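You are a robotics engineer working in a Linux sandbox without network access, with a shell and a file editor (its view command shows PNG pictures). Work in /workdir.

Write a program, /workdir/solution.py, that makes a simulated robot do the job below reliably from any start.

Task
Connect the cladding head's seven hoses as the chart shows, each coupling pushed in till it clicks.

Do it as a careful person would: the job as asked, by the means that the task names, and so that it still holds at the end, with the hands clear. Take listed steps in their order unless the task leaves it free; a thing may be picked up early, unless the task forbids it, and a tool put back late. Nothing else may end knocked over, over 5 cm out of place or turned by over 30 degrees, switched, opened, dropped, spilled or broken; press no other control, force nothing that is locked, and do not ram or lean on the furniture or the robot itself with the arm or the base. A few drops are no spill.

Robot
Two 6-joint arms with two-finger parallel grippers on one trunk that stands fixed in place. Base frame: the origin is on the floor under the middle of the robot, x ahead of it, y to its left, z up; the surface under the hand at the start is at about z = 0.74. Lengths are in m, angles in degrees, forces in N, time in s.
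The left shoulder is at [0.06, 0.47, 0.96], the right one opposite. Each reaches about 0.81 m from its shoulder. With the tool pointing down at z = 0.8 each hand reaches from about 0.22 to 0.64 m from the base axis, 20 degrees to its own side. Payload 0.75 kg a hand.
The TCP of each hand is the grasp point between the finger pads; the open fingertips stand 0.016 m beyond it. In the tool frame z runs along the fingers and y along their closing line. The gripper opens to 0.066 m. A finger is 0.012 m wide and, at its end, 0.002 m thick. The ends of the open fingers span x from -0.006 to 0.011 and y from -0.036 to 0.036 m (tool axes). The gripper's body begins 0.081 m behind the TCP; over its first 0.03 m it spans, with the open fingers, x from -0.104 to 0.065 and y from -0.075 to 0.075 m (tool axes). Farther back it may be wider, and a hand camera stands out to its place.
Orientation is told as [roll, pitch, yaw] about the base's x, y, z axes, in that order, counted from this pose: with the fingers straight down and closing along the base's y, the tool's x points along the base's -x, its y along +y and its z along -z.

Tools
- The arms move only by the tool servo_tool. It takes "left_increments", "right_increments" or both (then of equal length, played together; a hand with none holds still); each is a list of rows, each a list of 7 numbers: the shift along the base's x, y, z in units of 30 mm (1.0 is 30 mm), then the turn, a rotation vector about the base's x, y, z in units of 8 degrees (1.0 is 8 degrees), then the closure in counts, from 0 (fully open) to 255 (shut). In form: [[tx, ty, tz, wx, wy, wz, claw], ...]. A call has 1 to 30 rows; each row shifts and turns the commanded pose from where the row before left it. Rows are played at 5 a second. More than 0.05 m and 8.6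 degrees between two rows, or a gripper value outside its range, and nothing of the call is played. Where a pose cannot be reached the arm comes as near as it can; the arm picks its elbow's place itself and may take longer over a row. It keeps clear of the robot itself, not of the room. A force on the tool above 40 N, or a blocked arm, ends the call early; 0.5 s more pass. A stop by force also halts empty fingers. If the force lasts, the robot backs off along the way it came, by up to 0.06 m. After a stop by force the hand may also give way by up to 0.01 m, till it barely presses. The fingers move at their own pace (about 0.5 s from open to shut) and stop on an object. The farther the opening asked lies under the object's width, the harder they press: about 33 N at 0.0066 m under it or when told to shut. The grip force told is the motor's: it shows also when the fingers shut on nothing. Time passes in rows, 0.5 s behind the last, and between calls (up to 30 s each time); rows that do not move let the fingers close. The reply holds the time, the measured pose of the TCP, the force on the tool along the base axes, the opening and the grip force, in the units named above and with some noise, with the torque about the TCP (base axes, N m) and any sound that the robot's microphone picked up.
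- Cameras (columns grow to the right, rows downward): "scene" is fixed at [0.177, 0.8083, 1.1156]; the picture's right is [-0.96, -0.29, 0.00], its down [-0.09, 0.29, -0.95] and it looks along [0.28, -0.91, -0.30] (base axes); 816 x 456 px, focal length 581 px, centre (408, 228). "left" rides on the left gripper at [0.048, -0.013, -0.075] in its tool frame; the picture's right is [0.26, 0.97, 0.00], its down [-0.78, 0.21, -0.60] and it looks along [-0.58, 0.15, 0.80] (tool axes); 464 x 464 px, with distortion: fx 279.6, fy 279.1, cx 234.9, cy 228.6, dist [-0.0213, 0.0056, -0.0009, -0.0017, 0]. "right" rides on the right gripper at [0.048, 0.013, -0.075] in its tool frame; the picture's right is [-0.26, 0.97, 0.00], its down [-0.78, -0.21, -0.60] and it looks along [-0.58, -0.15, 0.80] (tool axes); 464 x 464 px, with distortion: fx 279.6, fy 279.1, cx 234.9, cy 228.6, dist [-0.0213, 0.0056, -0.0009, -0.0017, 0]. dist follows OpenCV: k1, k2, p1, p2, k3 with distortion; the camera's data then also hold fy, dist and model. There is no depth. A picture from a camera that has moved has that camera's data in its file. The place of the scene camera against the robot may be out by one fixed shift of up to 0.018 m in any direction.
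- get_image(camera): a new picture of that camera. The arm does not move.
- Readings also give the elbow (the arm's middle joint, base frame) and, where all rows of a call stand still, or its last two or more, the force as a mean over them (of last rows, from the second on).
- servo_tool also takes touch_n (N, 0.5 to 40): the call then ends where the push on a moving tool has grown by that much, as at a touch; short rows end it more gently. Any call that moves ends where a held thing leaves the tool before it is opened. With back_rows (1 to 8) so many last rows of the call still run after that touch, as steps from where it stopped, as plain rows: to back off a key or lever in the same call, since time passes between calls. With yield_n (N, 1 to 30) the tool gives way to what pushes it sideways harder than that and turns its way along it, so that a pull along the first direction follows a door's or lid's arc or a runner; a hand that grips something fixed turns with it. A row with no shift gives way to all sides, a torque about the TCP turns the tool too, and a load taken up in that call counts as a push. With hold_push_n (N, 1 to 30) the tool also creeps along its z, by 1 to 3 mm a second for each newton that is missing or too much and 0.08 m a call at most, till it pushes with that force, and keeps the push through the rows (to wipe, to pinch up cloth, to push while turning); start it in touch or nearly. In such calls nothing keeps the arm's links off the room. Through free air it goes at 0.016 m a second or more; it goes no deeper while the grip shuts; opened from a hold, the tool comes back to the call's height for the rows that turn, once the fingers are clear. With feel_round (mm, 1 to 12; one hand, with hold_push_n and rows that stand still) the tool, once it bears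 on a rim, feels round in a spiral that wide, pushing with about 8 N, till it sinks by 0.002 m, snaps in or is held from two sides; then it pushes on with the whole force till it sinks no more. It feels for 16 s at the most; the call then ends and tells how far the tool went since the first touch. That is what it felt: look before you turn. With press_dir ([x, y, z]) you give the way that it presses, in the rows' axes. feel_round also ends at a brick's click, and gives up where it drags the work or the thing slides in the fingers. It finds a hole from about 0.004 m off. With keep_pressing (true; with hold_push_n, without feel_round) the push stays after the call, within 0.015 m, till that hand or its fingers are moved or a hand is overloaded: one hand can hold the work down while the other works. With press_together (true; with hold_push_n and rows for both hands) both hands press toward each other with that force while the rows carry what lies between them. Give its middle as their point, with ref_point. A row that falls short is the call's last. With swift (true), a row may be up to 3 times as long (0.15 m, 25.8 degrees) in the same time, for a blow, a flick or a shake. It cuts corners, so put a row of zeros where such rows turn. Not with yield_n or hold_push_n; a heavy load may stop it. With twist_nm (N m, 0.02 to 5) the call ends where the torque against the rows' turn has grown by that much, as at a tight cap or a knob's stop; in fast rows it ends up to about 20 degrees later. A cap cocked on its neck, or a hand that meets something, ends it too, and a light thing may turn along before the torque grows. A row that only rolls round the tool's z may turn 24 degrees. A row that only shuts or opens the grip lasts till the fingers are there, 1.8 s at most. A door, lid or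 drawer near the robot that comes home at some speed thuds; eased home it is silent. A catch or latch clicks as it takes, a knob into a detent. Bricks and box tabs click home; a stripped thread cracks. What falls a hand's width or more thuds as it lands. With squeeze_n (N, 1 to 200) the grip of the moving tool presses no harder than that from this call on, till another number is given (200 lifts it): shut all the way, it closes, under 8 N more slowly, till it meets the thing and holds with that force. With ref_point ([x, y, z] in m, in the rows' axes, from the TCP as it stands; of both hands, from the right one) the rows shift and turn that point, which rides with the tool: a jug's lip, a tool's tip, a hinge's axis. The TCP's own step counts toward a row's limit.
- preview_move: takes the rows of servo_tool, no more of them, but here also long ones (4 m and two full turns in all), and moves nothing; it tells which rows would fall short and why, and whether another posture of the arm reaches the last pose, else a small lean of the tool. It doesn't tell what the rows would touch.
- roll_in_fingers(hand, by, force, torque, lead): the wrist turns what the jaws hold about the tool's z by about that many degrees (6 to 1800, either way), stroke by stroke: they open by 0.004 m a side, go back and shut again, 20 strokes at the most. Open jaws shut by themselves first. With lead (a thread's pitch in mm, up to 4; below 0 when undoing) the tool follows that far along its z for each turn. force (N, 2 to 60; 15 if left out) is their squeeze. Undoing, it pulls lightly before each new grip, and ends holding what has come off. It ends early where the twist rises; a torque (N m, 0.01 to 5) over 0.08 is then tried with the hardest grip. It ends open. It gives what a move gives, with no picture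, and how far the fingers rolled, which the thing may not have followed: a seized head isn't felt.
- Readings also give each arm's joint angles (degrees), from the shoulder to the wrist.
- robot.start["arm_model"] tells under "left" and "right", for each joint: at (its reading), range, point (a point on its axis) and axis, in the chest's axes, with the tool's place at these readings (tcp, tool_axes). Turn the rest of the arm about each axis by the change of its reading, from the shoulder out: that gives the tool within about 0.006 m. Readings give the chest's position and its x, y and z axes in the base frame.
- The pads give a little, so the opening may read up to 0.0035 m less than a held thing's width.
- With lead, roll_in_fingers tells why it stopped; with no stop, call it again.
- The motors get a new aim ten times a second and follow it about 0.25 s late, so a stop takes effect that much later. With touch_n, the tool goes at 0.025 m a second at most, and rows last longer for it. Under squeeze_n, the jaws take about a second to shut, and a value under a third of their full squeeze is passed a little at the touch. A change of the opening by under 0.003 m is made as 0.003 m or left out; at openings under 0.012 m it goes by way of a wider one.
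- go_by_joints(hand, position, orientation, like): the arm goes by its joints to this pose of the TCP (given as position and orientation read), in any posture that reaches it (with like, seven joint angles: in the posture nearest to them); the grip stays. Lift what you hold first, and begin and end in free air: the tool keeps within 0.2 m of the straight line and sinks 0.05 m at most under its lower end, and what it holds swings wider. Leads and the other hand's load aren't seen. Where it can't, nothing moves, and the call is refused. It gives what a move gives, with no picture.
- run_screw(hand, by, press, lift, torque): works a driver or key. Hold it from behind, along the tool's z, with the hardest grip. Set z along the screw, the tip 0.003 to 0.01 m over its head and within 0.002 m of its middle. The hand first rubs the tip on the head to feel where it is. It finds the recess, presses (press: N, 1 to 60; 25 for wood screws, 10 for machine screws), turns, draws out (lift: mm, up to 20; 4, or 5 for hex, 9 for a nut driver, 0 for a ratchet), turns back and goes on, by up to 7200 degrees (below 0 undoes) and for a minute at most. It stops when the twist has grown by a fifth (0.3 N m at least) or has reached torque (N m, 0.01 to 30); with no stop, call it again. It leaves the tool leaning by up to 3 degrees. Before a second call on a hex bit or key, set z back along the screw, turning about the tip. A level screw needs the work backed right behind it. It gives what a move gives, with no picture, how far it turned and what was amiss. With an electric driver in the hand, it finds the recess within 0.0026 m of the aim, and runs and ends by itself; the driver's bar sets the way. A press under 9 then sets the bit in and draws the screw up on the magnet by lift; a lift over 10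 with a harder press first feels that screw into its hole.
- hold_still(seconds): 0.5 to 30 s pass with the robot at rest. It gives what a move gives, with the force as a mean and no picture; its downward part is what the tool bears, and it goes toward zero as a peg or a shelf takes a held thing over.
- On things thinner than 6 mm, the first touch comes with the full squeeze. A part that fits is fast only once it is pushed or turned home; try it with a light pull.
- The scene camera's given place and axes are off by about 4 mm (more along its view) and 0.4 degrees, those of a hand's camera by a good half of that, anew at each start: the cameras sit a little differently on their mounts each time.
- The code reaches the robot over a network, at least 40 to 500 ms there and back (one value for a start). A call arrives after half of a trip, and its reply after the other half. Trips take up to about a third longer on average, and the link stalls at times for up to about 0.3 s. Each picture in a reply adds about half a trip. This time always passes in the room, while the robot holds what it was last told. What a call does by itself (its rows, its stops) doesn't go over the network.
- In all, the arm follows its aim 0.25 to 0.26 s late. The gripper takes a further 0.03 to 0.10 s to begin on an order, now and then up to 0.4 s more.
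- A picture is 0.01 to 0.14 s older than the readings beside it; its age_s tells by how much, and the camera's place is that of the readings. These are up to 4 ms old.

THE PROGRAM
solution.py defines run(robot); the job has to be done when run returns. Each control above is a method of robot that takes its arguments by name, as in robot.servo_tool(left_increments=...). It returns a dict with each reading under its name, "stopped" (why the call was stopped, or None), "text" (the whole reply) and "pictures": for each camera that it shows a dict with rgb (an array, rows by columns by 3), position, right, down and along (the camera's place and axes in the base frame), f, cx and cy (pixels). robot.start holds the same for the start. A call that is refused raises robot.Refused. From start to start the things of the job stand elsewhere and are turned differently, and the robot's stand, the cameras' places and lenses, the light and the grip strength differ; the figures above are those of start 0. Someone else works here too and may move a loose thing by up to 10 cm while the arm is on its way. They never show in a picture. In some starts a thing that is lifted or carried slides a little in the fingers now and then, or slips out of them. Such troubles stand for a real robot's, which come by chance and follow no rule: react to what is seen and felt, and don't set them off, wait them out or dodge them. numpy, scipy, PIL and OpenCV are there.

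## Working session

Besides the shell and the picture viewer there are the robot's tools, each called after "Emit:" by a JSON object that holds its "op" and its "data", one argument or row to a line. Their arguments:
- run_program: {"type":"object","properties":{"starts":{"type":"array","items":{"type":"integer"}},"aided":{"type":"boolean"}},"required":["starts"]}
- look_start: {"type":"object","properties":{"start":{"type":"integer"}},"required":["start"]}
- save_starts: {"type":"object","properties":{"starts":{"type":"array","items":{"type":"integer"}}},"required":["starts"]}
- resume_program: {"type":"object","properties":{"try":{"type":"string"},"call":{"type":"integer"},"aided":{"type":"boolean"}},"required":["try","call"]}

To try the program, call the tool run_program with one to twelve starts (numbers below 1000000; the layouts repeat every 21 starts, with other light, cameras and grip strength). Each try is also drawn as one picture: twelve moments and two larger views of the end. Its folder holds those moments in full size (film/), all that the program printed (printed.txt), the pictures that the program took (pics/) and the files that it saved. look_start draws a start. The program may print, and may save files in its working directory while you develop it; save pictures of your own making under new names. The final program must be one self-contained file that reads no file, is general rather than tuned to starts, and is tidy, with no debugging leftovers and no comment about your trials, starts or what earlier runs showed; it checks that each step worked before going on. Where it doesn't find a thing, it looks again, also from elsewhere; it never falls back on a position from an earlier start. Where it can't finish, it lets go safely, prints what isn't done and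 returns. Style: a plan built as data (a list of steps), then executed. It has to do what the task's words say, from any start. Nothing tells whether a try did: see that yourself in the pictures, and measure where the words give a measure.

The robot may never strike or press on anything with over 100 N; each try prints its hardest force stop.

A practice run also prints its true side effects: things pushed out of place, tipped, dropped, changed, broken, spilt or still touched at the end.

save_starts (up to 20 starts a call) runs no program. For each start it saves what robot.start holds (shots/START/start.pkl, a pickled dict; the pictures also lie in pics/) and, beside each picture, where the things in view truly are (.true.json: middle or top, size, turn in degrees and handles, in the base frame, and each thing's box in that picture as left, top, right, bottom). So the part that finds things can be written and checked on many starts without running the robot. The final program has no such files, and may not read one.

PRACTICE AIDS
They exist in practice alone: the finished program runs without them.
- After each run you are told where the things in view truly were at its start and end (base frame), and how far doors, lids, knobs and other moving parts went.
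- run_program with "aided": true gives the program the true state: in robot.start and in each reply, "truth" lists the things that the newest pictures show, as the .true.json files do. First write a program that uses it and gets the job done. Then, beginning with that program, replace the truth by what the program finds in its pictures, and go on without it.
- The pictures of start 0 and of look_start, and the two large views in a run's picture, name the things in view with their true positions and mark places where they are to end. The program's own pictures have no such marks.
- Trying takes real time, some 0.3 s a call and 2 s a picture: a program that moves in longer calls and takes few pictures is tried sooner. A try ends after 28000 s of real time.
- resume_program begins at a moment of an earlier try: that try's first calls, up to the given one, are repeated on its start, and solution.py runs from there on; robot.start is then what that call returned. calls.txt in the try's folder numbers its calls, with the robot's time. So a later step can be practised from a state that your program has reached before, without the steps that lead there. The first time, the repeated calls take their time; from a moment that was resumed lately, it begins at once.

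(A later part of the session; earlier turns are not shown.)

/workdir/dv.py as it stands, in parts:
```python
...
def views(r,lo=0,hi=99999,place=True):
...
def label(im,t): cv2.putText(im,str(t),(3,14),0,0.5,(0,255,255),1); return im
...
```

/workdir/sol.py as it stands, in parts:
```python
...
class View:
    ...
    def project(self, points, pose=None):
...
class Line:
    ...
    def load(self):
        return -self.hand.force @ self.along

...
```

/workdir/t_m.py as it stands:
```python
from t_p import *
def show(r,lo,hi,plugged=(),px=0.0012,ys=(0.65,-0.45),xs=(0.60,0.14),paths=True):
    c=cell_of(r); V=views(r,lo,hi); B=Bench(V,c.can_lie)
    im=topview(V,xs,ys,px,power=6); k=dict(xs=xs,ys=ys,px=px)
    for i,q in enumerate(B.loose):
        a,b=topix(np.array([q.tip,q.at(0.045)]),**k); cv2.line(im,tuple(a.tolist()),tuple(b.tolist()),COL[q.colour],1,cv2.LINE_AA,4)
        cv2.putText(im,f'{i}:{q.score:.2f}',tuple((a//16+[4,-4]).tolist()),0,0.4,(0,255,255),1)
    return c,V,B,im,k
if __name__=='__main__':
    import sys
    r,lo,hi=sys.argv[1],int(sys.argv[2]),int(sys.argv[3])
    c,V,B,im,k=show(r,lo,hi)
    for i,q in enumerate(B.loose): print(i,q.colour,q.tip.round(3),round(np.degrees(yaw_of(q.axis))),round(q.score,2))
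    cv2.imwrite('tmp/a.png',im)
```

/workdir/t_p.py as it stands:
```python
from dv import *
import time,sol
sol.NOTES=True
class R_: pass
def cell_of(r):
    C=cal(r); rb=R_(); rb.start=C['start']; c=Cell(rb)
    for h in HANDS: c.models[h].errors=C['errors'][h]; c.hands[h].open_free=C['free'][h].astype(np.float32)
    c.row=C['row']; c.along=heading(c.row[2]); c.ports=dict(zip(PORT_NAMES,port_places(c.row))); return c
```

```bash
cd /workdir && cat parts/p60_cell.py parts/p40_couplings.py; cat build.py dev.py res.sh n.sh; cat t_ent.py
```

```text
# ---------------------------------------------------------------- the work place

BLOCK_TOP_Z = 0.80
BLOCK_END = 0.023
BENCH_HALF = 0.52
# Where a hand looks at the chart from: x, y (to its own side) and z, then in degrees
# its turn away from the chart, its pitch and its roll.
GAUGING = [(0.36, 0.30, 1.00, 0, 0, 0), (0.42, 0.36, 0.86, 25, 10, -20), (0.44, 0.20, 0.85, -20, 15, 20),
           (0.33, 0.12, 0.98, 15, 20, 15), (0.43, 0.03, 0.85, 10, 25, -20), (0.38, 0.02, 0.92, -15, 0, -25),
           (0.34, 0.22, 0.87, 0, 10, 0)]
# Where a hand looks down from: x, y (to its own side) and pitch in degrees. It rests at the last one.
SURVEY = [(0.28, 0.04, -12), (0.33, 0.22, -18), (0.34, 0.41, -18)]
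SECOND_SURVEY = [(0.34, 0.11, -5), (0.40, 0.31, -12), (0.36, 0.52, -15)]


def finger_free(views):
    """The part of a hand's pictures that its open fingers leave free."""
    brightest = np.max([view.rgb.max(2) / np.percentile(view.grey, 75) for view in views], 0)
    dark = cv2.morphologyEx((brightest < 0.55).astype(np.uint8), cv2.MORPH_OPEN, np.ones((5, 5)))
    return 1 - cv2.dilate(dark, np.ones((5, 5))).astype(np.float32)


class Cell:
    """The robot at its bench, with what it has found out about it."""

    def __init__(self, robot):
        self.heard = set()
        self.hands = {name: Hand(robot, name, self.heard) for name in HANDS}
        self.models = {name: hand.model for name, hand in self.hands.items()}
        self.chart_views, self.sightings = [], []
        self.row = self.along = self.ports = self.letters = None
        self.plugged = {}  # the coupling that sits in each port, home or not
        self.clicked = set()
        self.doubtful = {}  # ports that have to be looked at, with the colour that they may hold
        self.missed = []  # the places where a hand failed to take something up
        self.hoses = []
        self.checked = False

    def other(self, hand):
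        return self.hands[HANDS[1 - HANDS.index(hand.name)]]

    @staticmethod
    def station(hand, x, y, pitch):
        return np.array([x, hand.side * y, 0.98]), hand_axes(0, np.radians(pitch))

    def resting(self, hand):
        return np.linalg.norm(self.station(hand, *SURVEY[-1])[0] - hand.p) < 0.03

    def rest(self, hand):
        if not self.resting(hand):
            hand.opening = OPEN
            hand.travel([self.station(hand, *SURVEY[-1])], speed=0.35)

    def call(self, hand):
        """Makes way for a hand."""
        self.rest(self.other(hand))
        return hand

    def sight_chart(self, hand, shift):
        """Looks at the chart and the ports in many postures."""
        finder, views, middle = ChartFinder(), [], np.array([0.76, 0.12, 0.0])
        for x, y, z, away, pitch, roll in GAUGING:
            p = np.array([x, hand.side * y, z]) + shift
            yaw = 0.75 * yaw_of(middle - p) + hand.side * np.radians(away)
            R = hand_axes(yaw, np.radians(pitch), hand.side * np.radians(roll))
            if np.isinf(hand.strain(p, R)):
                continue
            hand.travel([(p, R)])
            views.append(hand.look())
            found = finder.sighting(views[-1])
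            if found:
                self.sightings.append((views[-1], *found))
                p, R = found[0]
                middle = views[-1].p + views[-1].R @ R.T @ (on_sheet([210, 120]) - p)
        hand.open_free = finger_free(views)
        for view in views:
            view.free = hand.open_free
        self.chart_views += views

    def gauge_arms(self, attempt):
        """Finds the arms' errors and the ports from sights of the chart and the ports, and reads the chart."""
        for hand in self.hands.values():
            self.sight_chart(self.call(hand), min(attempt, 1) * 0.025 * (heading(2.0 * attempt) + 0.5 * UP))
        if any(sum(view.hand == name for view, _, _ in self.sightings) < 4 for name in HANDS):
            raise Trouble("the chart was not seen often enough")

        def fit(*ports):
            _, row, badness = gauge(self.models, self.sightings, *ports)
            for view in self.chart_views:
                self.models[view.hand].place(view)
            for hand in self.hands.values():
                hand.p, hand.R = hand.model.true_tool(hand.q)
            return row, badness
        fit()
        row, seen = find_row(self.chart_views)
        if seen < 11:
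            raise Trouble("the ports were not found")
        for reach in (0.007, 0.003):
            holes = [(view, i, uv) for view in self.chart_views for i, port in enumerate(port_places(row))
                     if np.linalg.norm(port - view.p) < 0.33
                     and (uv := find_hole(view, port, row[2], reach)) is not None]
            row, badness = fit(row, holes)
        note("gauge", len(self.chart_views), [sum(s[0].hand == h for s in self.sightings) for h in HANDS], "seen", seen, "holes", len(holes), "bad", np.percentile(badness, [50, 90, 100]), "row", row)
        if len(holes) < 18 or np.median(badness) > 1.2:
            raise Trouble("the sights of the chart and the ports don't agree")
        self.row, self.along, self.ports = row, heading(row[2]), dict(zip(PORT_NAMES, port_places(row)))
        self.letters = read_letters(self.sightings)
        if self.letters is None:
            raise Trouble("the chart can't be read")
        keep(self)

    @property
    def middle(self):
        return (self.ports[PORT_NAMES[0]] + self.ports[PORT_NAMES[-1]]) / 2

    def on_bench(self, points):
        """Which points lie well within the bench's ends."""
        return np.abs((points - self.middle) @ np.cross(UP, self.along)) < BENCH_HALF

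    def by_blocks(self, points, ahead, aside):
        """Which points lie farther than ahead beyond the ports' mouths, and within aside of a block."""
        offsets = points[..., None, :] - np.array(list(self.ports.values()))
        return ((offsets[..., 0, :] @ self.along > ahead)
                & (np.abs(offsets @ np.cross(UP, self.along)).min(-1) < BLOCK_END + aside))

    def can_lie(self, coupling):
        return not self.by_blocks(coupling.tip, 0.014, 0.02)

    def seated(self, port, colour, depth=HOME_DEPTH):
        """A coupling as it sits in a port."""
        return Coupling(colour, self.ports[port] + depth * self.along, self.along)

    def at_port(self, hand, port):
        """Whether a hand's fingers are round the coupling that sits in a port."""
        return np.linalg.norm(hand.p + hand.R @ PADS - self.plugged[port].at(0.035)) < 0.022

    def survey(self, closely=False):
        """Looks over the whole bench."""
        stations = sorted(SURVEY + SECOND_SURVEY * closely, key=lambda station: station[1])
        first, second = sorted(self.hands.values(), key=lambda hand: abs(hand.p[1]) + hand.p[2])
        views = []
        for hand, order in ((first, stations), (second, stations[::-1])):
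            self.call(hand).opening = OPEN
            for station in order:
                p, R = self.station(hand, *station)
                if np.linalg.norm(p - hand.p) > 0.03:
                    hand.travel([(p, R)], speed=0.35)
                views.append(hand.look())
        note("SURVEY", [v.n for v in views])
        return Bench(views, self.can_lie)

    def in_port(self, view, port, colour):
        """The coupling that a picture shows in a port, or None."""
        def prior(tip, axis):
            off = tip - self.ports[port]
            return np.r_[(off - self.along * (off @ self.along)) / 0.0007, (axis - self.along) / 0.04]
        found = max((fit_coupling([view], self.seated(port, colour, depth), prior)
                     for depth in (0.004, 0.0085, HOME_DEPTH)), key=lambda found: found.score)
        note("      in port", port, round(self.depth_in(port, found) * 1000, 1), round(found.score, 2))
        return found if found.score > 0.15 else None

    def depth_in(self, port, coupling):
        return (coupling.tip - self.ports[port]) @ self.along

    def look_at_port(self, port):
        """A picture of a port from as steeply above as a hand can get."""
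        options = []
        for hand in self.hands.values():
            poses = []
            for pitch, roll, back in itertools.product((0, 15, 30), (0, 15, 30), (0.02, 0.04, 0.06)):
                R = hand_axes(self.row[2], np.radians(pitch), -hand.side * np.radians(roll))
                p = self.ports[port] - back * self.along - 0.065 * R[:, 2]
                poses.append((pitch / 15 + roll / 30 + back / 0.02, p, R))
            options.append((*hand.easiest(sorted(poses, key=lambda pose: pose[0])), hand))
        _, p, R, hand = min(options, key=lambda option: option[0])
        self.call(hand).opening = OPEN
        hand.travel([(p, R)])
        return hand.look()

    def inspect(self):
        """Looks at the ports that are in doubt, and notes what they hold."""
        popped = "pop" in self.heard
        if popped:
            self.heard.discard("pop")
            self.doubtful.update({port: coupling.colour for port, coupling in self.plugged.items()})
        for port in sorted(self.doubtful, key=PORT_NAMES.index):
            view, colour = self.look_at_port(port), self.doubtful.pop(port)
            found = self.in_port(view, port, colour)
            if find_hole(view, self.ports[port], self.row[2], 0.003) is not None:
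                self.plugged.pop(port, None)
                self.clicked.discard(port)
                note("EMPTY", port)
            elif found and (port not in self.clicked or popped and self.depth_in(port, found) < 0.01):
                self.plugged[port] = found
                self.clicked.discard(port)


# ---------------------------------------------------------------- the couplings

COLOURS = ("white", "red", "green", "blue")
# A coupling's parts, from its tip backward, and the height of its axis when it lies on the bench.
NIPPLE_END, MIDDLE, BODY_END, FERRULE_END = 0.014, 0.028, 0.0415, 0.0485
LYING_Z = 0.7472
# The share of its outline that pictures have to show for a coupling to be trusted.
TRUSTED = 0.48


def paints(view):
    """Maps of how brass, white, red, green and blue each pixel is, with the bench's grey as 1."""
    if view.paints is None:
        rgb = view.rgb.astype(np.float32)
        x, y = np.mgrid[0.24:0.53:0.004, -0.55:0.55:0.004]
        uv = view.project(np.stack([x, y, np.full_like(x, TABLE_Z)], -1))
        seen = sample(rgb, uv)[sample(view.free, uv) > 0.99]
        seen = seen if len(seen) > 100 else rgb[:140].reshape(-1, 3)
        seen = seen[seen.sum(1) > 0.3 * np.percentile(seen.sum(1), 90)]
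        cast = np.median(seen / np.maximum(seen.mean(1, keepdims=True), 1), 0)
        r, g, b = np.moveaxis(rgb / (cast * np.median(seen.mean(1))), -1, 0)
        brass = np.minimum(r, g) - b
        view.paints = {"brass": brass, "white": np.minimum(np.minimum(r, g), b),
                       "red": r - g - 0.7 * np.maximum(brass, 0), "green": g - np.maximum(r, b),
                       "blue": b - np.maximum(r, g), "light": np.maximum(np.maximum(r, g), b)}
    return view.paints


def shares(view):
    """Maps of how surely each pixel belongs to a nipple or to a hose of each colour."""
    if view.shares is None:
        maps = paints(view)
        light = maps["light"] + 0.1
        found = {name: np.clip((maps[name] / light - low) / (high - low), 0, 1) for name, low, high in
                 (("brass", 0.1, 0.3), ("red", 0.15, 0.4), ("green", 0.1, 0.3), ("blue", 0.12, 0.35))}
        # Where a red hose crosses a green one, their colours mix to that of brass.
        red, green = (cv2.dilate(found[name], np.ones((7, 7))) for name in ("red", "green"))
        found["brass"] = found["brass"] * (1 - red * green)
        small = cv2.resize(maps["white"], None, fx=0.25, fy=0.25, interpolation=cv2.INTER_AREA)
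        bench = ndimage.percentile_filter(np.where(view.free[2::4, 2::4] > 0, small, 1.0), 45, size=21)
        bench = cv2.resize(np.clip(bench, 0.6, 1.2), maps["white"].shape[::-1])
        found["white"] = np.clip((maps["white"] / bench - 1.1) / 0.25, 0, 1)
        view.shares = {name: (share * view.free).astype(np.float32) for name, share in found.items()}
    return view.shares


@dataclass(eq=False)
class Coupling:
    colour: str
    tip: np.ndarray
    axis: np.ndarray
    score: float = 0.0  # how much of its outline the pictures showed
    nipple: float = 0.0  # the same for its nipple alone

    def at(self, behind):
        return self.tip - np.multiply.outer(behind, self.axis)

    def gap(self, other):
        """How far another coupling is from lying in this one's place."""
        return np.linalg.norm(self.at([0.007, 0.04]) - other.at([0.007, 0.04]), axis=1).max()

    def in_tool(self, p, R):
        return Coupling(self.colour, (self.tip - p) @ R, self.axis @ R, self.score, self.nipple)

    def in_base(self, p, R):
        return Coupling(self.colour, p + R @ self.tip, R @ self.axis, self.score, self.nipple)


def spot_couplings(view, z=LYING_Z):
    """The couplings in one picture, taken to lie level at a height."""
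    maps = shares(view)
    spots = np.argwhere(maps["brass"] > 0.6)[:, ::-1].astype(float)
    if len(spots):
        spots = view.at_height(spots, z)
        spots = spots[(spots[:, 0] > 0.15) & (spots[:, 0] < 0.62) & (np.linalg.norm(spots - view.p, axis=1) < 0.55)]
    if not len(spots):
        return []
    spots = spots[np.unique(np.round(spots[:, :2] / 0.0015), axis=0, return_index=True)[1]]
    yaws = np.radians(np.arange(0, 360, 7.5))
    ahead, aside = np.array([heading(yaw) for yaw in yaws]), np.array([heading(yaw + np.pi / 2) for yaw in yaws])

    def mean(name, behind, across):
        s, t = (grid.ravel() / 1000 for grid in np.meshgrid(behind, across))
        points = spots[:, None, None] + (0.006 - s)[:, None] * ahead[:, None] + t[:, None] * aside[:, None]
        return sample(maps[name], view.project(points)).mean(-1)
    nipple = (mean("brass", [2, 5, 8], [-1.5, 1.5])
              - 0.5 * mean("brass", [-4, 17], [0]) - 0.5 * mean("brass", [4], [-5.5, 5.5]))
    bodies = np.array([mean(name, [18, 24, 30, 36], [-5, 0, 5]) - 0.5 * mean(name, [20, 28, 36], [-10, 10])
                       for name in COLOURS])
    scores = np.sqrt(np.clip(nipple, 0, 1) * np.clip(bodies.max(0), 0, 1) ** 2) ** (2 / 3)
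    found = []
    while scores.max() > 0.45:
        i, k = np.unravel_index(scores.argmax(), scores.shape)
        new = Coupling(COLOURS[bodies[:, i, k].argmax()], spots[i] + 0.006 * ahead[k], ahead[k], scores[i, k])
        found.append(new)
        offset = spots - spots[i]
        scores[(np.abs(offset @ ahead[k]) < 0.012) & (np.abs(offset @ aside[k]) < 0.0055)] = 0
        scores[np.linalg.norm(spots[:, None] - 0.022 * ahead - new.at(MIDDLE), axis=-1) < 0.009] = 0
    return found


def outline(tip, axis, eye):
    """Points on a coupling's outline as seen from eye, the way outward at each, and which are the nipple's."""
    back = eye - (tip - 0.02 * axis)
    toward = unit(back - axis * (back @ axis))
    side = np.cross(axis, toward)
    points, outward, brass = [], [], []

    def flank(stations, radius, nipple):
        for s, way in itertools.product(stations, (side, -side)):
            points.append(tip - s * axis + radius * way)
            outward.append(way)
            brass.append(nipple)

    def rim(s, radius, end, angles, nipple):
        face = (eye - tip + s * axis) @ axis * end
        flatness = abs(face * (back @ toward)) / (back @ back)
        for angle in np.radians(angles):
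            points.append(tip - s * axis + radius * (np.sin(angle) * side - np.sign(face) * np.cos(angle) * toward))
            outward.append(end * np.cos(angle) * axis + flatness * np.sin(angle) * side)
            brass.append(nipple)
    hidden = np.clip(-(back @ axis) / (back @ toward) * 0.004, 0, 0.008)
    flank(np.linspace(0.0015, NIPPLE_END - 0.003 - hidden, 4), 0.0031, True)
    rim(0.0, 0.0023, 1, [-45, -22, 0, 22, 45], True)
    flank([0.018, 0.022, 0.026], 0.0073, False)
    flank([0.031, 0.035, 0.039], 0.007, False)
    rim(NIPPLE_END, 0.0064, 1, [-50, -25, 0, 25, 50], False)
    rim(BODY_END, 0.0066, -1, [-58, -48, 48, 58], False)
    return np.array(points), unit(outward), np.array(brass)


def edges(view, coupling, reach):
    """The edges in a picture next to a coupling's outline: pixel, way outward, and how clear each is."""
    points, outward, brass = outline(coupling.tip, coupling.axis, view.p)
    uv = view.project(points)
    normals = unit(view.project(points + 1e-4 * outward) - uv)
    span = max(2.5, reach * view.K[0, 0] / np.linalg.norm(coupling.tip - view.p))
    steps = np.arange(-np.ceil(span) - 1, np.ceil(span) + 1.1, 0.5)
    lines = uv[:, None] + steps[:, None] * normals[:, None]
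    maps = paints(view)
    values = np.where(brass[:, None], sample(maps["brass"], lines), sample(maps[coupling.colour], lines))
    falls = -ndimage.gaussian_filter1d(values, 1.5, axis=1, order=1, mode="nearest") * 2
    best = np.clip((falls * np.exp(-0.7 * (steps / span) ** 2)).argmax(1), 1, len(steps) - 2)
    before, top, after = (falls[np.arange(len(uv)), best + k] for k in (-1, 0, 1))
    offsets = steps[best] + 0.5 * np.clip(0.5 * (before - after) / np.minimum(before - 2 * top + after, -1e-6), -1, 1)
    free = sample(view.free, lines[:, ::3]).min(1) > 0.99
    return uv + offsets[:, None] * normals, normals, np.clip(top / 0.08 - 0.25, 0, 1) * free, free


def fit_coupling(views, guess, prior, reaches=(0.004, 0.003, 0.002, 0.0012)):
    """Fits a coupling's outline to pictures. prior(tip, axis) gives misfits that hold it where they tell little."""
    coupling = Coupling(guess.colour, guess.tip, guess.axis)
    for reach in reaches:
        found = [edges(view, coupling, reach) for view in views]
        side = unit(np.cross(UP, coupling.axis))
        ways = np.array([side, np.cross(coupling.axis, side)])

        def moved(x):
            axis = unit(coupling.axis + x[3:] @ ways / 25)
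            return coupling.tip + x[:3] / 1000 + 0.02 * (axis - coupling.axis), axis

        def misses(x):
            return [((view.project(outline(*moved(x), view.p)[0]) - uv) * normals).sum(1)
                    for view, (uv, normals, _, _) in zip(views, found)]

        def misfits(x):
            return np.r_[np.concatenate(misses(x)), prior(*moved(x))]
        start = misfits(np.zeros(5))
        J = np.array([(misfits(0.05 * step) - start) / 0.05 for step in np.eye(5)]).T
        clear = np.concatenate([item[2] for item in found])
        x, slack = np.zeros(5), max(0.6, 500 * reach)
        for _ in range(6):
            left = (start + J @ x)[:len(clear)]
            weights = np.r_[clear / (1 + (left / slack) ** 2) ** 2, np.ones(len(start) - len(clear))]
            x = -np.linalg.solve(J.T * weights @ J + 0.02 * np.eye(5), J.T * weights @ start)
        coupling = Coupling(guess.colour, *moved(x))
    seen, shown = np.concatenate([item[3] for item in found]), clear * (np.abs(left) < 1.3)
    brass = np.tile(outline(coupling.tip, coupling.axis, views[0].p)[2], len(views))
    coupling.score = float(shown.sum() / max(seen.sum(), 0.6 * len(found[0][3])))
    coupling.nipple = float(shown[brass].mean())
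    return coupling


def lying(z=LYING_Z, slope=0.0, spread=0.0015):
    """A prior for the height of a coupling's middle and for its slope."""
    return lambda tip, axis: np.array([tip[2] - MIDDLE * axis[2] - z, (axis[2] - slope) / 27]) / spread


def lying_like(coupling, spread):
    return lying(coupling.at(MIDDLE)[2], coupling.axis[2], spread)


def seen_twice(sight, other):
    """The coupling that two sights (coupling, view) show if it lies on top of something, or None."""
    (a, first), (b, second) = sight, other
    if first is second or a.colour != b.colour or a.axis @ b.axis < 0.7 or a.gap(b) > 0.06:
        return None
    places = []
    for behind in (0.005, 0.035):
        rays = unit([a.at(behind) - first.p, b.at(behind) - second.p])
        lengths = np.linalg.lstsq(rays.T * [1, -1], second.p - first.p, rcond=None)[0]
        near = np.array([first.p, second.p]) + lengths[:, None] * rays
        if np.linalg.norm(near[0] - near[1]) > 0.006 or not TABLE_Z < near[0, 2] < TABLE_Z + 0.07:
            return None
        places.append(near.mean(0))
    axis = unit(places[0] - places[1])
    guess = Coupling(a.colour, places[0] + 0.005 * axis, axis)
    found = fit_coupling([first, second], guess, lying_like(guess, 0.01))
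    return found if found.score > TRUSTED and abs(found.axis[2]) < 0.87 else None


def find_couplings(views, possible):
    """The loose couplings in some pictures. possible(coupling) tells where one can lie."""
    sights = [(found, view) for view in views for found in spot_couplings(view) if possible(found)]
    fitted = []
    for found, view in sorted(sights, key=lambda sight: np.linalg.norm(sight[0].tip - sight[1].p) - sight[0].score):
        if all(found.gap(known) > 0.011 or known.score < TRUSTED for known, _ in fitted):
            fitted.append((fit_coupling([view], found, lying(), reaches=(0.003, 0.002)), view))
    lone = [(found, view) for found, view in fitted
            if all(other is view or sight.gap(found) > 0.006 for sight, other in sights)]
    raised = [found for pair in itertools.combinations(lone, 2) if (found := seen_twice(*pair))]
    level = [found for found, view in fitted if found.score > 0.3 and all(
        np.linalg.norm(view.project(found.at(0.02)) - view.project(known.at(0.02))) > 7 for known in raised)]
    loose = []
    for found in sorted(raised + level, key=lambda found: -found.score):
        if all(found.gap(known) > 0.008 and np.linalg.norm(found.at(0.007) - known.at(0.007)) > 0.005
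               for known in loose):
            loose.append(found)
    return loose


def track(view, held, touching=None):
    """Where a coupling now is in the fingers that took it as held. touching is a plane that its tip bears on."""
    normal = np.cross(held.axis, [0, 1, 0])

    def prior(tip, axis):
        now = Coupling(held.colour, tip, axis).in_tool(*view.tool)
        slide = now.at(0.03) - held.at(0.03)
        return np.array([slide @ held.axis / 0.003, slide @ normal / (0.003 if touching else 0.001), slide[1] / 0.0001,
                         (now.axis - held.axis)[1] / 0.004, now.axis @ normal / 0.1,
                         (tip - touching[0]) @ touching[1] / 0.0005 if touching else 0.0])
    best = None
    for pivot, slide in itertools.product((0, 0.25, -0.25, 0.5, -0.5), (0, 0.006, -0.006, 0.012)):
        axis = turn([0, pivot, 0]) @ held.axis
        guess = Coupling(held.colour, held.at(0.03 - slide) + 0.03 * axis, axis)
        found = fit_coupling([view], guess.in_base(*view.tool), prior)
        if best is None or found.score + found.nipple > best.score + best.nipple + 0.08:
            best = found
        if best.score > 0.8 * held.score and best.nipple > 0.6:
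            break
    return best.in_tool(*view.tool)


import glob,textwrap,sys,re
def source(extra='',strip=False):
    s=''.join(open(f).read() for f in sorted(glob.glob('/workdir/parts/p*.py')))
    s=s.replace('@@INK@@','\n'.join(textwrap.wrap(open('/workdir/parts/ink.b64').read(),100)))
    if strip: s=''.join(l for l in s.splitlines(True) if not re.match(r'\s*(note|keep)\(',l))
    return s.rstrip()+'\n'+extra
if __name__=='__main__':
    open('/workdir/sol.py','w').write(source('\n\ndef note(*a): NOTES and print(*a)\nNOTES = False\n'))
    if len(sys.argv)>1: open('/workdir/solution.py','w').write(source(strip=True) if sys.argv[1]=='final' else source('\n\n'+open(sys.argv[1]).read()))
exec(open('/workdir/devhook.py').read())
_run = run
def run(robot):
    _run(Spy(robot)); note('END')
#!/bin/bash
# res.sh RUN CALL [HOSES]
cd /workdir; printf "exec(open('/workdir/devhook.py').read())\nRUN, CALL, HOSES = '$1', $2, ${3:-1}\nexec(open('/workdir/resume.py').read())\n" > tmp/dev_res.py; python3 build.py tmp/dev_res.py
#!/bin/bash
# n.sh RUN lo hi [grep pattern] [width]
awk -v a=$2 -v b=$3 '{k=substr($1,2)+0; if(k>=a&&k<=b)print}' /workdir/runs/$1/notes.txt | sed -E 's/ [0-9]+s [0-9]+r\]/]/; s/ +/ /g; s/np.float64//g' | grep -v SURVEY | grep -E "${4:-.}" | cut -c1-${5:-130}
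import sys,re,pickle
from t_trk import *
import sol; sol.NOTES=False
rows=[]
for d in sorted(sum([glob.glob(f'/workdir/runs/{a}*') for a in sys.argv[1:]],[])):
    c=cell_of(d); L=open(d+'/notes.txt').read().split('\n'); sl=[]
    for i,l in enumerate(L):
        m=re.match(r'\[(\d+) .* line (\w+) ',l)
        if m: nl,port=int(m[1]),m[2]; kin=np.nan; load=0
        m=re.search(r' in \[([^\]]*)\] \[([^\]]*)\]',l)
        if m: kin=float(m[1].split()[0]); load=-float(m[2].split()[0])
        m=re.match(r'\[(\d+) .*entered\? (True |False )?(\S+) .*score (\S+) feel (\w+)',l)
        if m:
            n=int(m[1])-1; V=views(d,n,n); V0=views(d,nl,nl)
            if not V: continue
            v=V[0]; T=[np.array(t['centre']) for t in v.truth if 'coupling' in t['name']]
            y0=round((c.ports['1'][1]-0.02)/0.05)*0.05+0.02; y=y0-PORT_OFFSETS[PORT_NAMES.index(port)]
            t=min(T,key=lambda t:np.linalg.norm((t-[0.527,y,0.778])*[0.3,1,1]),default=np.zeros(3))-[0.520,y,0.778]
            def brass(v,upto):
                g=np.mgrid[0:464,0:464][::-1].transpose(1,2,0); uv=v.project(np.array([v.tool[0]+v.tool[1]@[-0.027,0,0.018]]))[0]
                near=np.linalg.norm(g-uv,axis=-1)<upto; rgb=v.rgb.astype(np.float32); b=(np.minimum(rgb[...,0],rgb[...,1])-rgb[...,2])/(rgb.max(2)+15)
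                return float(((b>0.22)&near).sum())
            nxt=' '.join(L[i+1:i+3]); 
            rows.append(dict(d=d,n=n,nl=nl,port=port,true=t*1000,kin=kin,load=load,pic=float(m[3]),score=float(m[4]),feel=m[5],ok='regrip' in nxt or 'PLUGGED' in nxt,b=brass(v,32),b0=brass(V0[0],32)))
pickle.dump(rows,open('tmp/ent.pkl','wb')); print(len(rows))
```

```bash
cd /workdir && cat t_trk.py devhook.py resume.py | head -150; python3 - <<'E'
import pickle,numpy as np
R=pickle.load(open('tmp/ent.pkl','rb'))
print(len(R))
for r in sorted(R,key=lambda r:r['b']/max(r['b0'],1)):
    q=r['b']/max(r['b0'],1)
    if q>0.36: print(r['d'][-11:],r['n'],r['port'],'true',r['true'].round(1),'kin',r['kin'],'load',r['load'],'pic',r['pic'],'ok',r['ok'],r['feel'],'b',r['b'],r['b0'],round(q,2))
E
```

```text
import sys,re
from t_m import *
def held_at(r,n):
    h=None
    for l in open(rundir(r)+'/notes.txt'):
        if int(l.split()[0][1:])>n: break
        m=re.search(r'take \w+ (\w+)',l)
        if m: col=m[1]
        m=re.search(r'held \S+ \[([^\]]*)\] \[([^\]]*)\] (\S+)',l)
        if m: h=Coupling(col,np.array(m[1].split(),float)/1000,unit(np.array(m[2].split(),float)),float(m[3]))
    return h
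def pic(v,*cs,size=300,half=60):
    uv=v.project(cs[0].at(0.02)); o=np.round(uv-half).astype(int)
    im=cv2.resize(bgr(v)[o[1]:o[1]+2*half,o[0]:o[0]+2*half],(size,size),interpolation=cv2.INTER_CUBIC)
    for c,col in zip(cs,((0,255,0),(255,0,255))): draw(im,v,c,size/(2*half),o,col)
    return im
if __name__=='__main__':
    ims=[]
    for s,n in ((1,515),(4,443),(5,419),(5,532),(6,452),(6,748),(10,539),(10,650)):
        r=f'022_start{s}'; v=views(r,n,n)[0]; h=held_at(r,n); t=track(v,h)
        ims.append(label(pic(v,h.in_base(*v.tool),t.in_base(*v.tool)),f'{s}:{n} {t.score:.2f}'))
    cv2.imwrite('tmp/a.png',np.vstack([np.hstack(ims[:4]),np.hstack(ims[4:])]))
# ---- development logging (not part of the final program)
import pickle, time, os
np.set_printoptions(precision=4, suppress=True, linewidth=200)
T0 = time.time(); CALLS = [0]; TRUTH = [None]; CLOCK = [0]
def note(*a):
    with open('notes.txt', 'a') as f: print(f'[{CALLS[0]} {CLOCK[0]:.0f}s {time.time()-T0:.0f}r]', *a, file=f)
class Spy:
    def __init__(s, robot): s.robot = robot; s.start = robot.start; s.Refused = robot.Refused
    def __getattr__(s, name):
        def call(**kw):
            r = getattr(s.robot, name)(**kw); CALLS[0] += 1
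            if 'clock' in r: CLOCK[0] = r['clock']
            with open('log.pkl', 'ab') as f: pickle.dump((CALLS[0], name, kw, {k: x for k, x in r.items() if k not in ('pictures', 'truth')}), f)
            if r.get('truth'): TRUTH[0] = r['truth']
            extra = [l for l in r['text'].split('\n') if not l.startswith(('left', 'right', 'chest', 'clock', 'taken', 'stops so far'))]
            if extra or r.get('stopped'): note('   >>', r.get('stopped'), extra)
            return r
        return call
_look = Hand.look
def look(self, *a, **k):
    v = _look(self, *a, **k); os.makedirs('v', exist_ok=True); v.n = CALLS[0]
    d = {k: x for k, x in v.__dict__.items() if k not in ('grey', 'free', 'rgb', 'paints', 'shares')}
    d.update(png=cv2.imencode('.png', v.rgb[..., ::-1])[1], truth=TRUTH[0], width=self.width, opening=self.opening)
    pickle.dump(d, open(f'v/{CALLS[0]:04d}.pkl', 'wb')); return v
Hand.look = look
def keep(cell):
    pickle.dump(dict(errors={h: m.errors for h, m in cell.models.items()}, row=cell.row, letters=cell.letters,
                     free={h: k.open_free.astype(np.uint8) for h, k in cell.hands.items()}, start={k: v for k, v in cell.hands['left'].robot.start.items()}), open('cal.pkl', 'wb'))
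# dev: rebuilds a Cell at a call of an earlier run
import glob, re
def resumed(robot, run, call):
    d = sorted(glob.glob(f'/workdir/runs/{run}'))[0]; C = pickle.load(open(d + '/cal.pkl', 'rb'))
    now = robot.start; robot.start = C['start']; cell = Cell(robot); CALLS[0] = call
    for h in HANDS: cell.models[h].errors = C['errors'][h]; cell.hands[h].open_free = C['free'][h].astype(np.float32)
    cell.row = C['row']; cell.along = heading(cell.row[2]); cell.ports = dict(zip(PORT_NAMES, port_places(cell.row))); cell.letters = C['letters']
    with open(d + '/log.pkl', 'rb') as f:
        while True:
            n, name, kw, rep = pickle.load(f)
            if name == 'servo_tool':
                k = cell.hands['left' if 'left_increments' in kw else 'right']
                for row in kw[f'{k.name}_increments']:
                    k.aim = k.aim[0] + 0.03 * np.array(row[:3]), turn(np.radians(8 * np.array(row[3:6]))) @ k.aim[1]
                    k.opening = OPEN * (1 - row[6] / 255)
                    if row[6] == 0: k.opening = OPEN
                k.take_readings(rep); cell.heard.clear()
                if k.stopped or 'feel_round' in kw: k.aim = k.told
            if n >= call: break
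    plan = make_plan(cell)
    for line in open(d + '/notes.txt'):
        if not line.startswith('[') or int(line.split()[0][1:]) > call: continue
        m = re.search(r'PLUGGED (\w+)', line)
        if m:
            hose = next(h for h in cell.hoses if m[1] in h.ports); cell.plugged[m[1]] = cell.seated(m[1], hose.colour); cell.clicked.add(m[1])
        m = re.search(r'FIRST \w+ (\w+) \w+ side (\S+)', line)
        if m:
            hose = next(h for h in cell.hoses if m[1] in h.ports); hose.side = int(m[2]); hose.free_end = landing(cell.ports[m[1]][1], hose.side)
    pickle.dump(C, open('cal.pkl', 'wb'))
    return cell, plan
def run(robot):
    cell, plan = resumed(Spy(robot), RUN, CALL)
    first = next(i for i, s in enumerate(plan) if not s.done()) // 4 * 4
    print([s.title for s in execute(cell, plan[first:first + 4 * HOSES] + plan[-1:])]); cell.survey(); note('END')
450
028_start13 475 C true [ 7. -0.  0.] kin 8.5 load 14.4 pic 5.0 ok False False b 87.0 239.0 0.36
/028_start5 126 GAS true [-13.  23. -31.] kin 8.9 load 13.0 pic 9.0 ok True False b 105.0 285.0 0.37
028_start16 442 B true [ 6. -0. -1.] kin 8.9 load 18.5 pic 6.2 ok True False b 85.0 229.0 0.37
028_start15 112 ARGON true [-15.  -5. -31.] kin 9.4 load 11.0 pic 9.8 ok True False b 49.0 132.0 0.37
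028_start18 994 3 true [ 6.  1. -1.] kin 7.8 load 15.6 pic 1.2 ok False True b 98.0 261.0 0.38
028_start18 468 B true [ 7. -0.  0.] kin 8.7 load 12.2 pic 6.6 ok False False b 86.0 226.0 0.38
028_start11 893 WARM true [13. 38. -1.] kin 9.1 load 17.5 pic 9.2 ok True False b 46.0 119.0 0.39
028_start19 140 ARGON true [-128.   49.  -31.] kin 8.6 load 16.0 pic 8.9 ok True False b 37.0 93.0 0.4
/022_start2 72 GAS true [-89. -11. -31.] kin 8.9 load 16.8 pic 8.6 ok True False b 79.0 194.0 0.41
022_start10 249 2 true [ 7.  0. -1.] kin 7.5 load 19.1 pic 8.3 ok True False b 108.0 264.0 0.41
028_start13 164 ARGON true [-118.   55.  -31.] kin 9.0 load 6.5 pic 8.5 ok True False b 50.0 121.0 0.41
028_start18 385 1 true [ 7. -0. -1.] kin 8.9 load 16.4 pic 8.6 ok False False b 141.0 334.0 0.42
/022_start5 519 4 true [ 6. -0.  1.] kin 9.1 load 11.3 pic 4.2 ok False False b 111.0 260.0 0.43
028_start18 1128 3 true [ 7. -0. -1.] kin 8.6 load 15.1 pic 4.7 ok False True b 133.0 311.0 0.43
028_start14 1076 WARM true [13. 38.  0.] kin 8.5 load 15.9 pic 7.8 ok True False b 83.0 193.0 0.43
/022_start3 72 GAS true [-120.    5.  -30.] kin 8.4 load 14.0 pic 8.0 ok True False b 86.0 187.0 0.46
028_start13 725 4 true [ 7. -0. -1.] kin 7.9 load 17.1 pic 5.2 ok False True b 125.0 268.0 0.47
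/022_start0 151 ARGON true [-40.  33. -31.] kin 8.6 load 12.8 pic 8.6 ok True False b 55.0 117.0 0.47
022_start10 71 ARGON true [-75.  41. -31.] kin 8.7 load 8.9 pic 8.6 ok True False b 4.0 8.0 0.5
028_start13 562 C true [4. 3. 1.] kin 6.5 load 6.6 pic 6.1 ok False False b 128.0 253.0 0.51
028_start18 403 1 true [ 7. -0. -1.] kin 7.9 load 15.7 pic 1.5 ok False True b 192.0 361.0 0.53
022_start20 97 GAS true [-84.  25. -31.] kin 9.7 load 8.5 pic 8.6 ok True False b 74.0 136.0 0.54
022_start20 534 4 true [ 6. -0. -1.] kin 6.3 load 14.7 pic 7.0 ok False True b 105.0 192.0 0.55
022_start10 585 A true [ 5. -1. -2.] kin 6.6 load 24.3 pic 6.7 ok False False b 321.0 579.0 0.55
028_start13 744 4 true [ 6. -0. -1.] kin 7.0 load 16.1 pic 1.5 ok False False b 183.0 327.0 0.56
028_start18 540 B true [ 6. -0. -1.] kin 8.6 load 3.8 pic 8.8 ok True True b 159.0 284.0 0.56
028_start16 736 4 true [ 6. -0. -2.] kin 7.7 load 21.4 pic 6.7 ok False True b 100.0 173.0 0.58
028_start18 1094 3 true [ 6. -0. -1.] kin 7.9 load 15.9 pic 7.7 ok False True b 120.0 205.0 0.59
028_start14 168 GAS true [-94.  -5. -31.] kin 7.7 load 19.9 pic 6.2 ok False False b 128.0 215.0 0.6
028_start15 165 GAS true [ -9.  63. -31.] kin 8.6 load 14.7 pic 8.3 ok False False b 130.0 212.0 0.61
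028_start15 288 2 true [ 6. -0. -1.] kin 7.4 load 17.0 pic 2.0 ok False True b 129.0 209.0 0.62
028_start18 625 1 true [ 6.  2. -1.] kin 6.2 load 14.9 pic 2.8 ok False True b 177.0 280.0 0.63
028_start18 953 3 true [ 5.  1. -2.] kin 8.1 load 19.7 pic 3.6 ok False True b 161.0 250.0 0.64
028_start14 231 GAS true [-94.  -5. -31.] kin nan load 0 pic -1.3 ok False True b 273.0 398.0 0.69
022_start10 604 A true [ 3. -3. -4.] kin -1.0 load 14.9 pic -2.3 ok False False b 378.0 525.0 0.72
028_start16 527 C true [ 6. -0. -2.] kin 6.9 load 20.7 pic 6.1 ok False True b 105.0 141.0 0.74
028_start16 544 C true [ 4. -1. -3.] kin 2.6 load 13.9 pic 2.6 ok False False b 158.0 204.0 0.77
028_start15 198 GAS true [ -9.  63. -31.] kin 10.1 load 3.0 pic 9.6 ok True True b 199.0 254.0 0.78
028_start18 975 3 true [ 3.  1. -4.] kin 4.1 load 17.1 pic -0.7 ok False False b 219.0 277.0 0.79
028_start18 935 3 true [ 4.  1. -1.] kin 3.2 load 10.6 pic 5.1 ok False False b 169.0 213.0 0.79
028_start18 349 1 true [ 4. -0. -1.] kin 2.8 load 11.7 pic 3.7 ok False False b 146.0 183.0 0.8
028_start18 508 B true [ 6. -1. -2.] kin 8.4 load 20.7 pic 8.1 ok False True b 157.0 196.0 0.8
028_start14 201 GAS true [-94.  -5. -31.] kin 5.0 load 15.7 pic 3.9 ok False True b 267.0 317.0 0.84
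028_start17 595 4 true [-1. -1. -4.] kin -3.7 load 15.7 pic -4.7 ok False False b 129.0 152.0 0.85
/022_start6 742 COLD true [1. 1. 1.] kin 2.4 load 13.2 pic 2.6 ok False False b 550.0 596.0 0.92
/022_start3 640 COLD true [ 3.  1. -4.] kin 4.1 load 18.6 pic 2.1 ok False False b 304.0 326.0 0.93
022_start10 641 A true [ 0. -1. -1.] kin 1.6 load 12.1 pic -4.1 ok False False b 624.0 668.0 0.93
028_start16 753 4 true [ 3. -0. -2.] kin 3.3 load 10.6 pic 3.4 ok False False b 225.0 239.0 0.94
028_start14 578 C true [ 0. -1. -1.] kin 5.9 load 10.4 pic 2.7 ok False False b 459.0 486.0 0.94
028_start14 600 C true [-1. -1. -1.] kin 4.0 load 16.3 pic -0.7 ok False False b 480.0 507.0 0.95
028_start17 330 B true [ 0. -2.  0.] kin 6.5 load 17.6 pic 0.2 ok False False b 668.0 703.0 0.95
028_start19 644 3 true [ 1. -1.  5.] kin 8.5 load 7.2 pic 7.0 ok True False b 566.0 586.0 0.97
028_start13 541 C true [-1.  6.  6.] kin 9.3 load 4.5 pic 8.5 ok False False b 257.0 264.0 0.97
028_start13 692 4 true [ 1. -0.  0.] kin 2.2 load 12.2 pic 2.2 ok False False b 203.0 207.0 0.98
022_start20 517 4 true [ 1. -0.  0.] kin 0.9 load 9.6 pic 1.2 ok False False b 182.0 185.0 0.98
028_start18 332 1 true [ 2. -0.  0.] kin 1.5 load 10.5 pic 3.2 ok False False b 166.0 168.0 0.99
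028_start16 624 C true [ 0. -1.  0.] kin 0.6 load 10.0 pic 0.4 ok False False b 151.0 151.0 1.0
022_start20 701 A true [ 0. -0.  0.] kin 1.7 load 10.2 pic 1.5 ok False False b 176.0 173.0 1.02
/022_start6 445 4 true [ 1. -0.  0.] kin 2.8 load 11.9 pic 3.1 ok False False b 697.0 684.0 1.02
/022_start0 837 OUT true [12. 38.  0.] kin 1.4 load 9.9 pic 1.3 ok False False b 170.0 166.0 1.02
028_start15 633 C true [-1. -0.  1.] kin 0.2 load 14.3 pic -0.1 ok False False b 91.0 88.0 1.03
022_start20 502 4 true [ 1. -0.  0.] kin 1.9 load 9.7 pic 1.8 ok False False b 186.0 178.0 1.04
/028_start7 523 A true [ 0.  1. -1.] kin 1.4 load 10.5 pic 1.0 ok False False b 298.0 285.0 1.05
028_start13 707 4 true [ 0. -1. -1.] kin 1.1 load 11.3 pic 0.6 ok False False b 244.0 231.0 1.06
028_start16 510 C true [ 0. -1.  0.] kin 0.8 load 9.3 pic 0.6 ok False False b 130.0 123.0 1.06
028_start18 919 3 true [1. 1. 0.] kin 1.6 load 10.3 pic 2.1 ok False False b 196.0 184.0 1.07
/028_start4 392 B true [ 0. -1.  0.] kin 1.8 load 10.9 pic 1.6 ok False False b 146.0 136.0 1.07
/022_start4 329 1 true [ 1. -0. -1.] kin 2.4 load 11.2 pic 1.5 ok False False b 157.0 146.0 1.08
028_start16 1196 OUT true [13. 38.  0.] kin 1.0 load 9.4 pic 0.4 ok False False b 169.0 157.0 1.08
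022_start10 694 3 true [ 0. -1.  0.] kin 1.1 load 9.1 pic 1.4 ok False False b 219.0 202.0 1.08
/028_start7 397 C true [ 0.  1. -1.] kin 1.3 load 10.0 pic 1.1 ok False False b 214.0 197.0 1.09
022_start20 553 4 true [-1. -1. -7.] kin -4.0 load 15.0 pic -4.2 ok False False b 286.0 262.0 1.09
028_start12 1296 OUT true [13. 38.  0.] kin 1.8 load 10.3 pic 1.8 ok False False b 197.0 180.0 1.09
/022_start1 172 GAS true [-33.  14. -31.] kin 1.8 load 11.6 pic 1.1 ok False False b 204.0 186.0 1.1
/022_start1 153 GAS true [-33.  14. -31.] kin 6.7 load 17.6 pic 6.0 ok False False b 175.0 159.0 1.1
028_start14 184 GAS true [-94.  -5. -31.] kin 0.3 load 10.4 pic 0.6 ok False False b 286.0 259.0 1.1
028_start15 183 GAS true [ -9.  63. -31.] kin 1.7 load 12.9 pic 1.5 ok False False b 254.0 230.0 1.1
/028_start4 214 2 true [ 0. -0. -1.] kin 1.6 load 10.3 pic 1.0 ok False False b 166.0 150.0 1.11
028_start18 364 1 true [-1. 10. -7.] kin nan load 0 pic 1.1 ok False True b 289.0 261.0 1.11
/028_start4 490 C true [1. 1. 0.] kin 2.2 load 11.5 pic 1.8 ok False False b 215.0 194.0 1.11
022_start10 230 2 true [ 1.  0. -1.] kin 1.5 load 10.7 pic 2.0 ok False False b 258.0 232.0 1.11
028_start18 608 1 true [ 0.  2. -1.] kin 0.2 load 13.3 pic 0.6 ok False False b 295.0 265.0 1.11
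028_start18 593 1 true [ 0.  2. -1.] kin 0.5 load 13.3 pic 1.1 ok False False b 277.0 248.0 1.12
028_start19 820 IN true [ 0. -0. -1.] kin 1.1 load 9.1 pic 0.9 ok False False b 185.0 165.0 1.12
028_start14 217 GAS true [-94.  -5. -31.] kin -0.8 load 1.7 pic -1.2 ok False False b 457.0 405.0 1.13
028_start13 325 B true [ 0. -1. -1.] kin 2.0 load 12.7 pic 1.3 ok False False b 200.0 177.0 1.13
028_start12 597 C true [ 0. -0. -1.] kin 0.6 load 8.1 pic 0.3 ok False False b 178.0 157.0 1.13
/028_start4 608 C true [ 0. -1. -1.] kin 2.0 load 12.9 pic 1.6 ok False False b 164.0 144.0 1.14
/028_start4 624 C true [ 0. -1. -1.] kin 1.4 load 10.6 pic 0.8 ok False False b 183.0 160.0 1.14
/022_start5 247 2 true [ 0.  0. -1.] kin 1.4 load 10.1 pic 1.2 ok False False b 222.0 194.0 1.14
028_start18 1110 3 true [-1. -1. -2.] kin 0.4 load 10.7 pic 0.7 ok False False b 334.0 288.0 1.16
028_start17 449 1 true [ 0. -0. -1.] kin 0.8 load 11.6 pic 0.7 ok False False b 193.0 166.0 1.16
028_start14 872 3 true [ 0. -0. -1.] kin 2.2 load 10.6 pic 1.1 ok False False b 200.0 172.0 1.16
/028_start4 842 COLD true [ 1. -0.  0.] kin 2.2 load 10.8 pic 1.9 ok False False b 104.0 89.0 1.17
/022_start8 777 OUT true [13. 38.  0.] kin 1.5 load 10.4 pic 1.2 ok False False b 197.0 168.0 1.17
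028_start18 525 B true [ 0. -1. -1.] kin 2.2 load 11.6 pic 2.4 ok False False b 282.0 239.0 1.18
/022_start6 155 GAS true [ -5.  -3. -31.] kin 4.4 load 15.2 pic 3.2 ok False False b 216.0 183.0 1.18
022_start10 763 A true [ 0. -0. -1.] kin 1.0 load 10.4 pic 1.0 ok False False b 213.0 180.0 1.18
028_start15 304 2 true [ 0. -0. -2.] kin 1.0 load 12.0 pic 0.2 ok False False b 319.0 269.0 1.19
028_start15 989 COLD true [-1.  2.  3.] kin 4.2 load 15.7 pic 8.3 ok True False b 140.0 117.0 1.2
028_start14 1056 WARM true [13. 38.  0.] kin 1.9 load 11.2 pic 1.4 ok False False b 180.0 149.0 1.21
028_start16 325 1 true [-1.  1. -2.] kin 1.0 load 10.9 pic 0.5 ok False False b 215.0 176.0 1.22
/028_start5 340 1 true [ 0. -1. -1.] kin 1.4 load 12.0 pic 1.6 ok False False b 245.0 196.0 1.25
028_start19 85 GAS true [-76.  -9. -31.] kin 8.8 load 13.8 pic 8.5 ok True False b 270.0 215.0 1.26
028_start18 1301 IN true [-1. -0. -2.] kin 0.3 load 11.1 pic 0.0 ok False False b 193.0 152.0 1.27
/022_start5 593 4 true [-1. -1. -2.] kin -0.3 load 11.3 pic -0.4 ok False False b 325.0 255.0 1.27
022_start10 622 A true [ -1.  -6. -21.] kin -0.5 load -3.3 pic -0.0 ok False True b 628.0 487.0 1.29
028_start18 1077 3 true [-1. -2. -4.] kin -3.0 load 3.5 pic -0.9 ok False False b 261.0 202.0 1.29
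028_start19 267 2 true [-1. -0. -2.] kin -2.0 load 11.7 pic -1.7 ok False False b 263.0 199.0 1.32
028_start18 643 1 true [-1. -0. -7.] kin -3.8 load 14.9 pic -2.5 ok False False b 521.0 393.0 1.33
028_start16 495 C true [-1. -1. -1.] kin -0.0 load 10.1 pic -0.5 ok False False b 130.0 97.0 1.34
028_start16 423 B true [ 2. -0. -2.] kin 1.4 load 9.9 pic 1.8 ok False False b 193.0 139.0 1.39
/022_start5 799 WARM true [13. 38. -1.] kin 2.2 load 9.4 pic 2.4 ok False False b 117.0 78.0 1.5
028_start12 123 ARGON true [-13.  37. -31.] kin -1.7 load 11.8 pic -0.1 ok False False b 108.0 65.0 1.66
028_start12 108 ARGON true [-13.  37. -31.] kin 2.7 load 11.2 pic 3.6 ok False False b 76.0 44.0 1.73
/022_start5 68 ARGON true [-123.   63.  -31.] kin 1.9 load 9.0 pic 1.7 ok False False b 77.0 44.0 1.75
028_start19 67 GAS true [-76.  -9. -31.] kin -0.1 load -0.8 pic -0.7 ok False False b 386.0 213.0 1.81
/022_start4 151 ARGON true [-51. -58. -31.] kin -0.7 load 11.0 pic -0.0 ok False False b 126.0 68.0 1.85
/022_start1 187 GAS true [-33.  14. -31.] kin 8.5 load 0.5 pic 8.4 ok False True b 391.0 202.0 1.94
028_start15 614 C true [-1. -1. -3.] kin -0.3 load 15.2 pic -1.6 ok False False b 173.0 88.0 1.97
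/022_start4 592 3 true [-1. -1. -3.] kin -0.7 load 8.5 pic -1.4 ok False False b 138.0 67.0 2.06
/028_start5 1048 WARM true [13. 38.  0.] kin -4.7 load 10.3 pic -4.8 ok False False b 246.0 117.0 2.1
/028_start5 1034 WARM true [13. 38.  0.] kin -0.6 load 10.9 pic 4.0 ok False False b 142.0 52.0 2.73
```

```bash
cd /workdir && cat t_m.py && cat > t_e2.py <<'E'
import sys,pickle
from t_trk import *
R=pickle.load(open('tmp/ent.pkl','rb'))
sel=[a.split(':') for a in sys.argv[1:]]
cols=[]
for s,n in sel:
    r=next(r for r in R if r['d'].endswith(s) and r['n']==int(n))
    ims=[]
    for k in (r['nl'],r['n']):
        v=views(r['d'],k,k)[0]
        uv=v.project(np.array([v.tool[0]+v.tool[1]@[-0.022,0,0.018]]))[0]; o=np.round(uv-55).astype(int)
        ims.append(label(cv2.resize(bgr(v)[o[1]:o[1]+110,o[0]:o[0]+110],(220,220),interpolation=cv2.INTER_CUBIC),f"{s[-7:]}:{k} t{r['true'][0]:.0f} k{r['kin']}"))
    cols.append(np.vstack(ims))
while len(cols)%6: cols.append(cols[0]*0)
cv2.imwrite('tmp/a.png',np.vstack([np.hstack(cols[i:i+6]) for i in range(0,len(cols),6)]))
E
python3 t_e2.py 028_start19:85 022_start1:187 028_start15:198 028_start15:165 022_start10:71 022_start1:153 028_start18:508 028_start16:527 028_start19:644 028_start15:989 028_start13:562 028_start18:403
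```

```text
from t_p import *
def show(r,lo,hi,plugged=(),px=0.0012,ys=(0.65,-0.45),xs=(0.60,0.14),paths=True):
    c=cell_of(r); V=views(r,lo,hi); B=Bench(V,c.can_lie)
    im=topview(V,xs,ys,px,power=6); k=dict(xs=xs,ys=ys,px=px)
    for i,q in enumerate(B.loose):
        a,b=topix(np.array([q.tip,q.at(0.045)]),**k); cv2.line(im,tuple(a.tolist()),tuple(b.tolist()),COL[q.colour],1,cv2.LINE_AA,4)
        cv2.putText(im,f'{i}:{q.score:.2f}',tuple((a//16+[4,-4]).tolist()),0,0.4,(0,255,255),1)
    return c,V,B,im,k
if __name__=='__main__':
    import sys
    r,lo,hi=sys.argv[1],int(sys.argv[2]),int(sys.argv[3])
    c,V,B,im,k=show(r,lo,hi)
    for i,q in enumerate(B.loose): print(i,q.colour,q.tip.round(3),round(np.degrees(yaw_of(q.axis))),round(q.score,2))
    cv2.imwrite('tmp/a.png',im)
```

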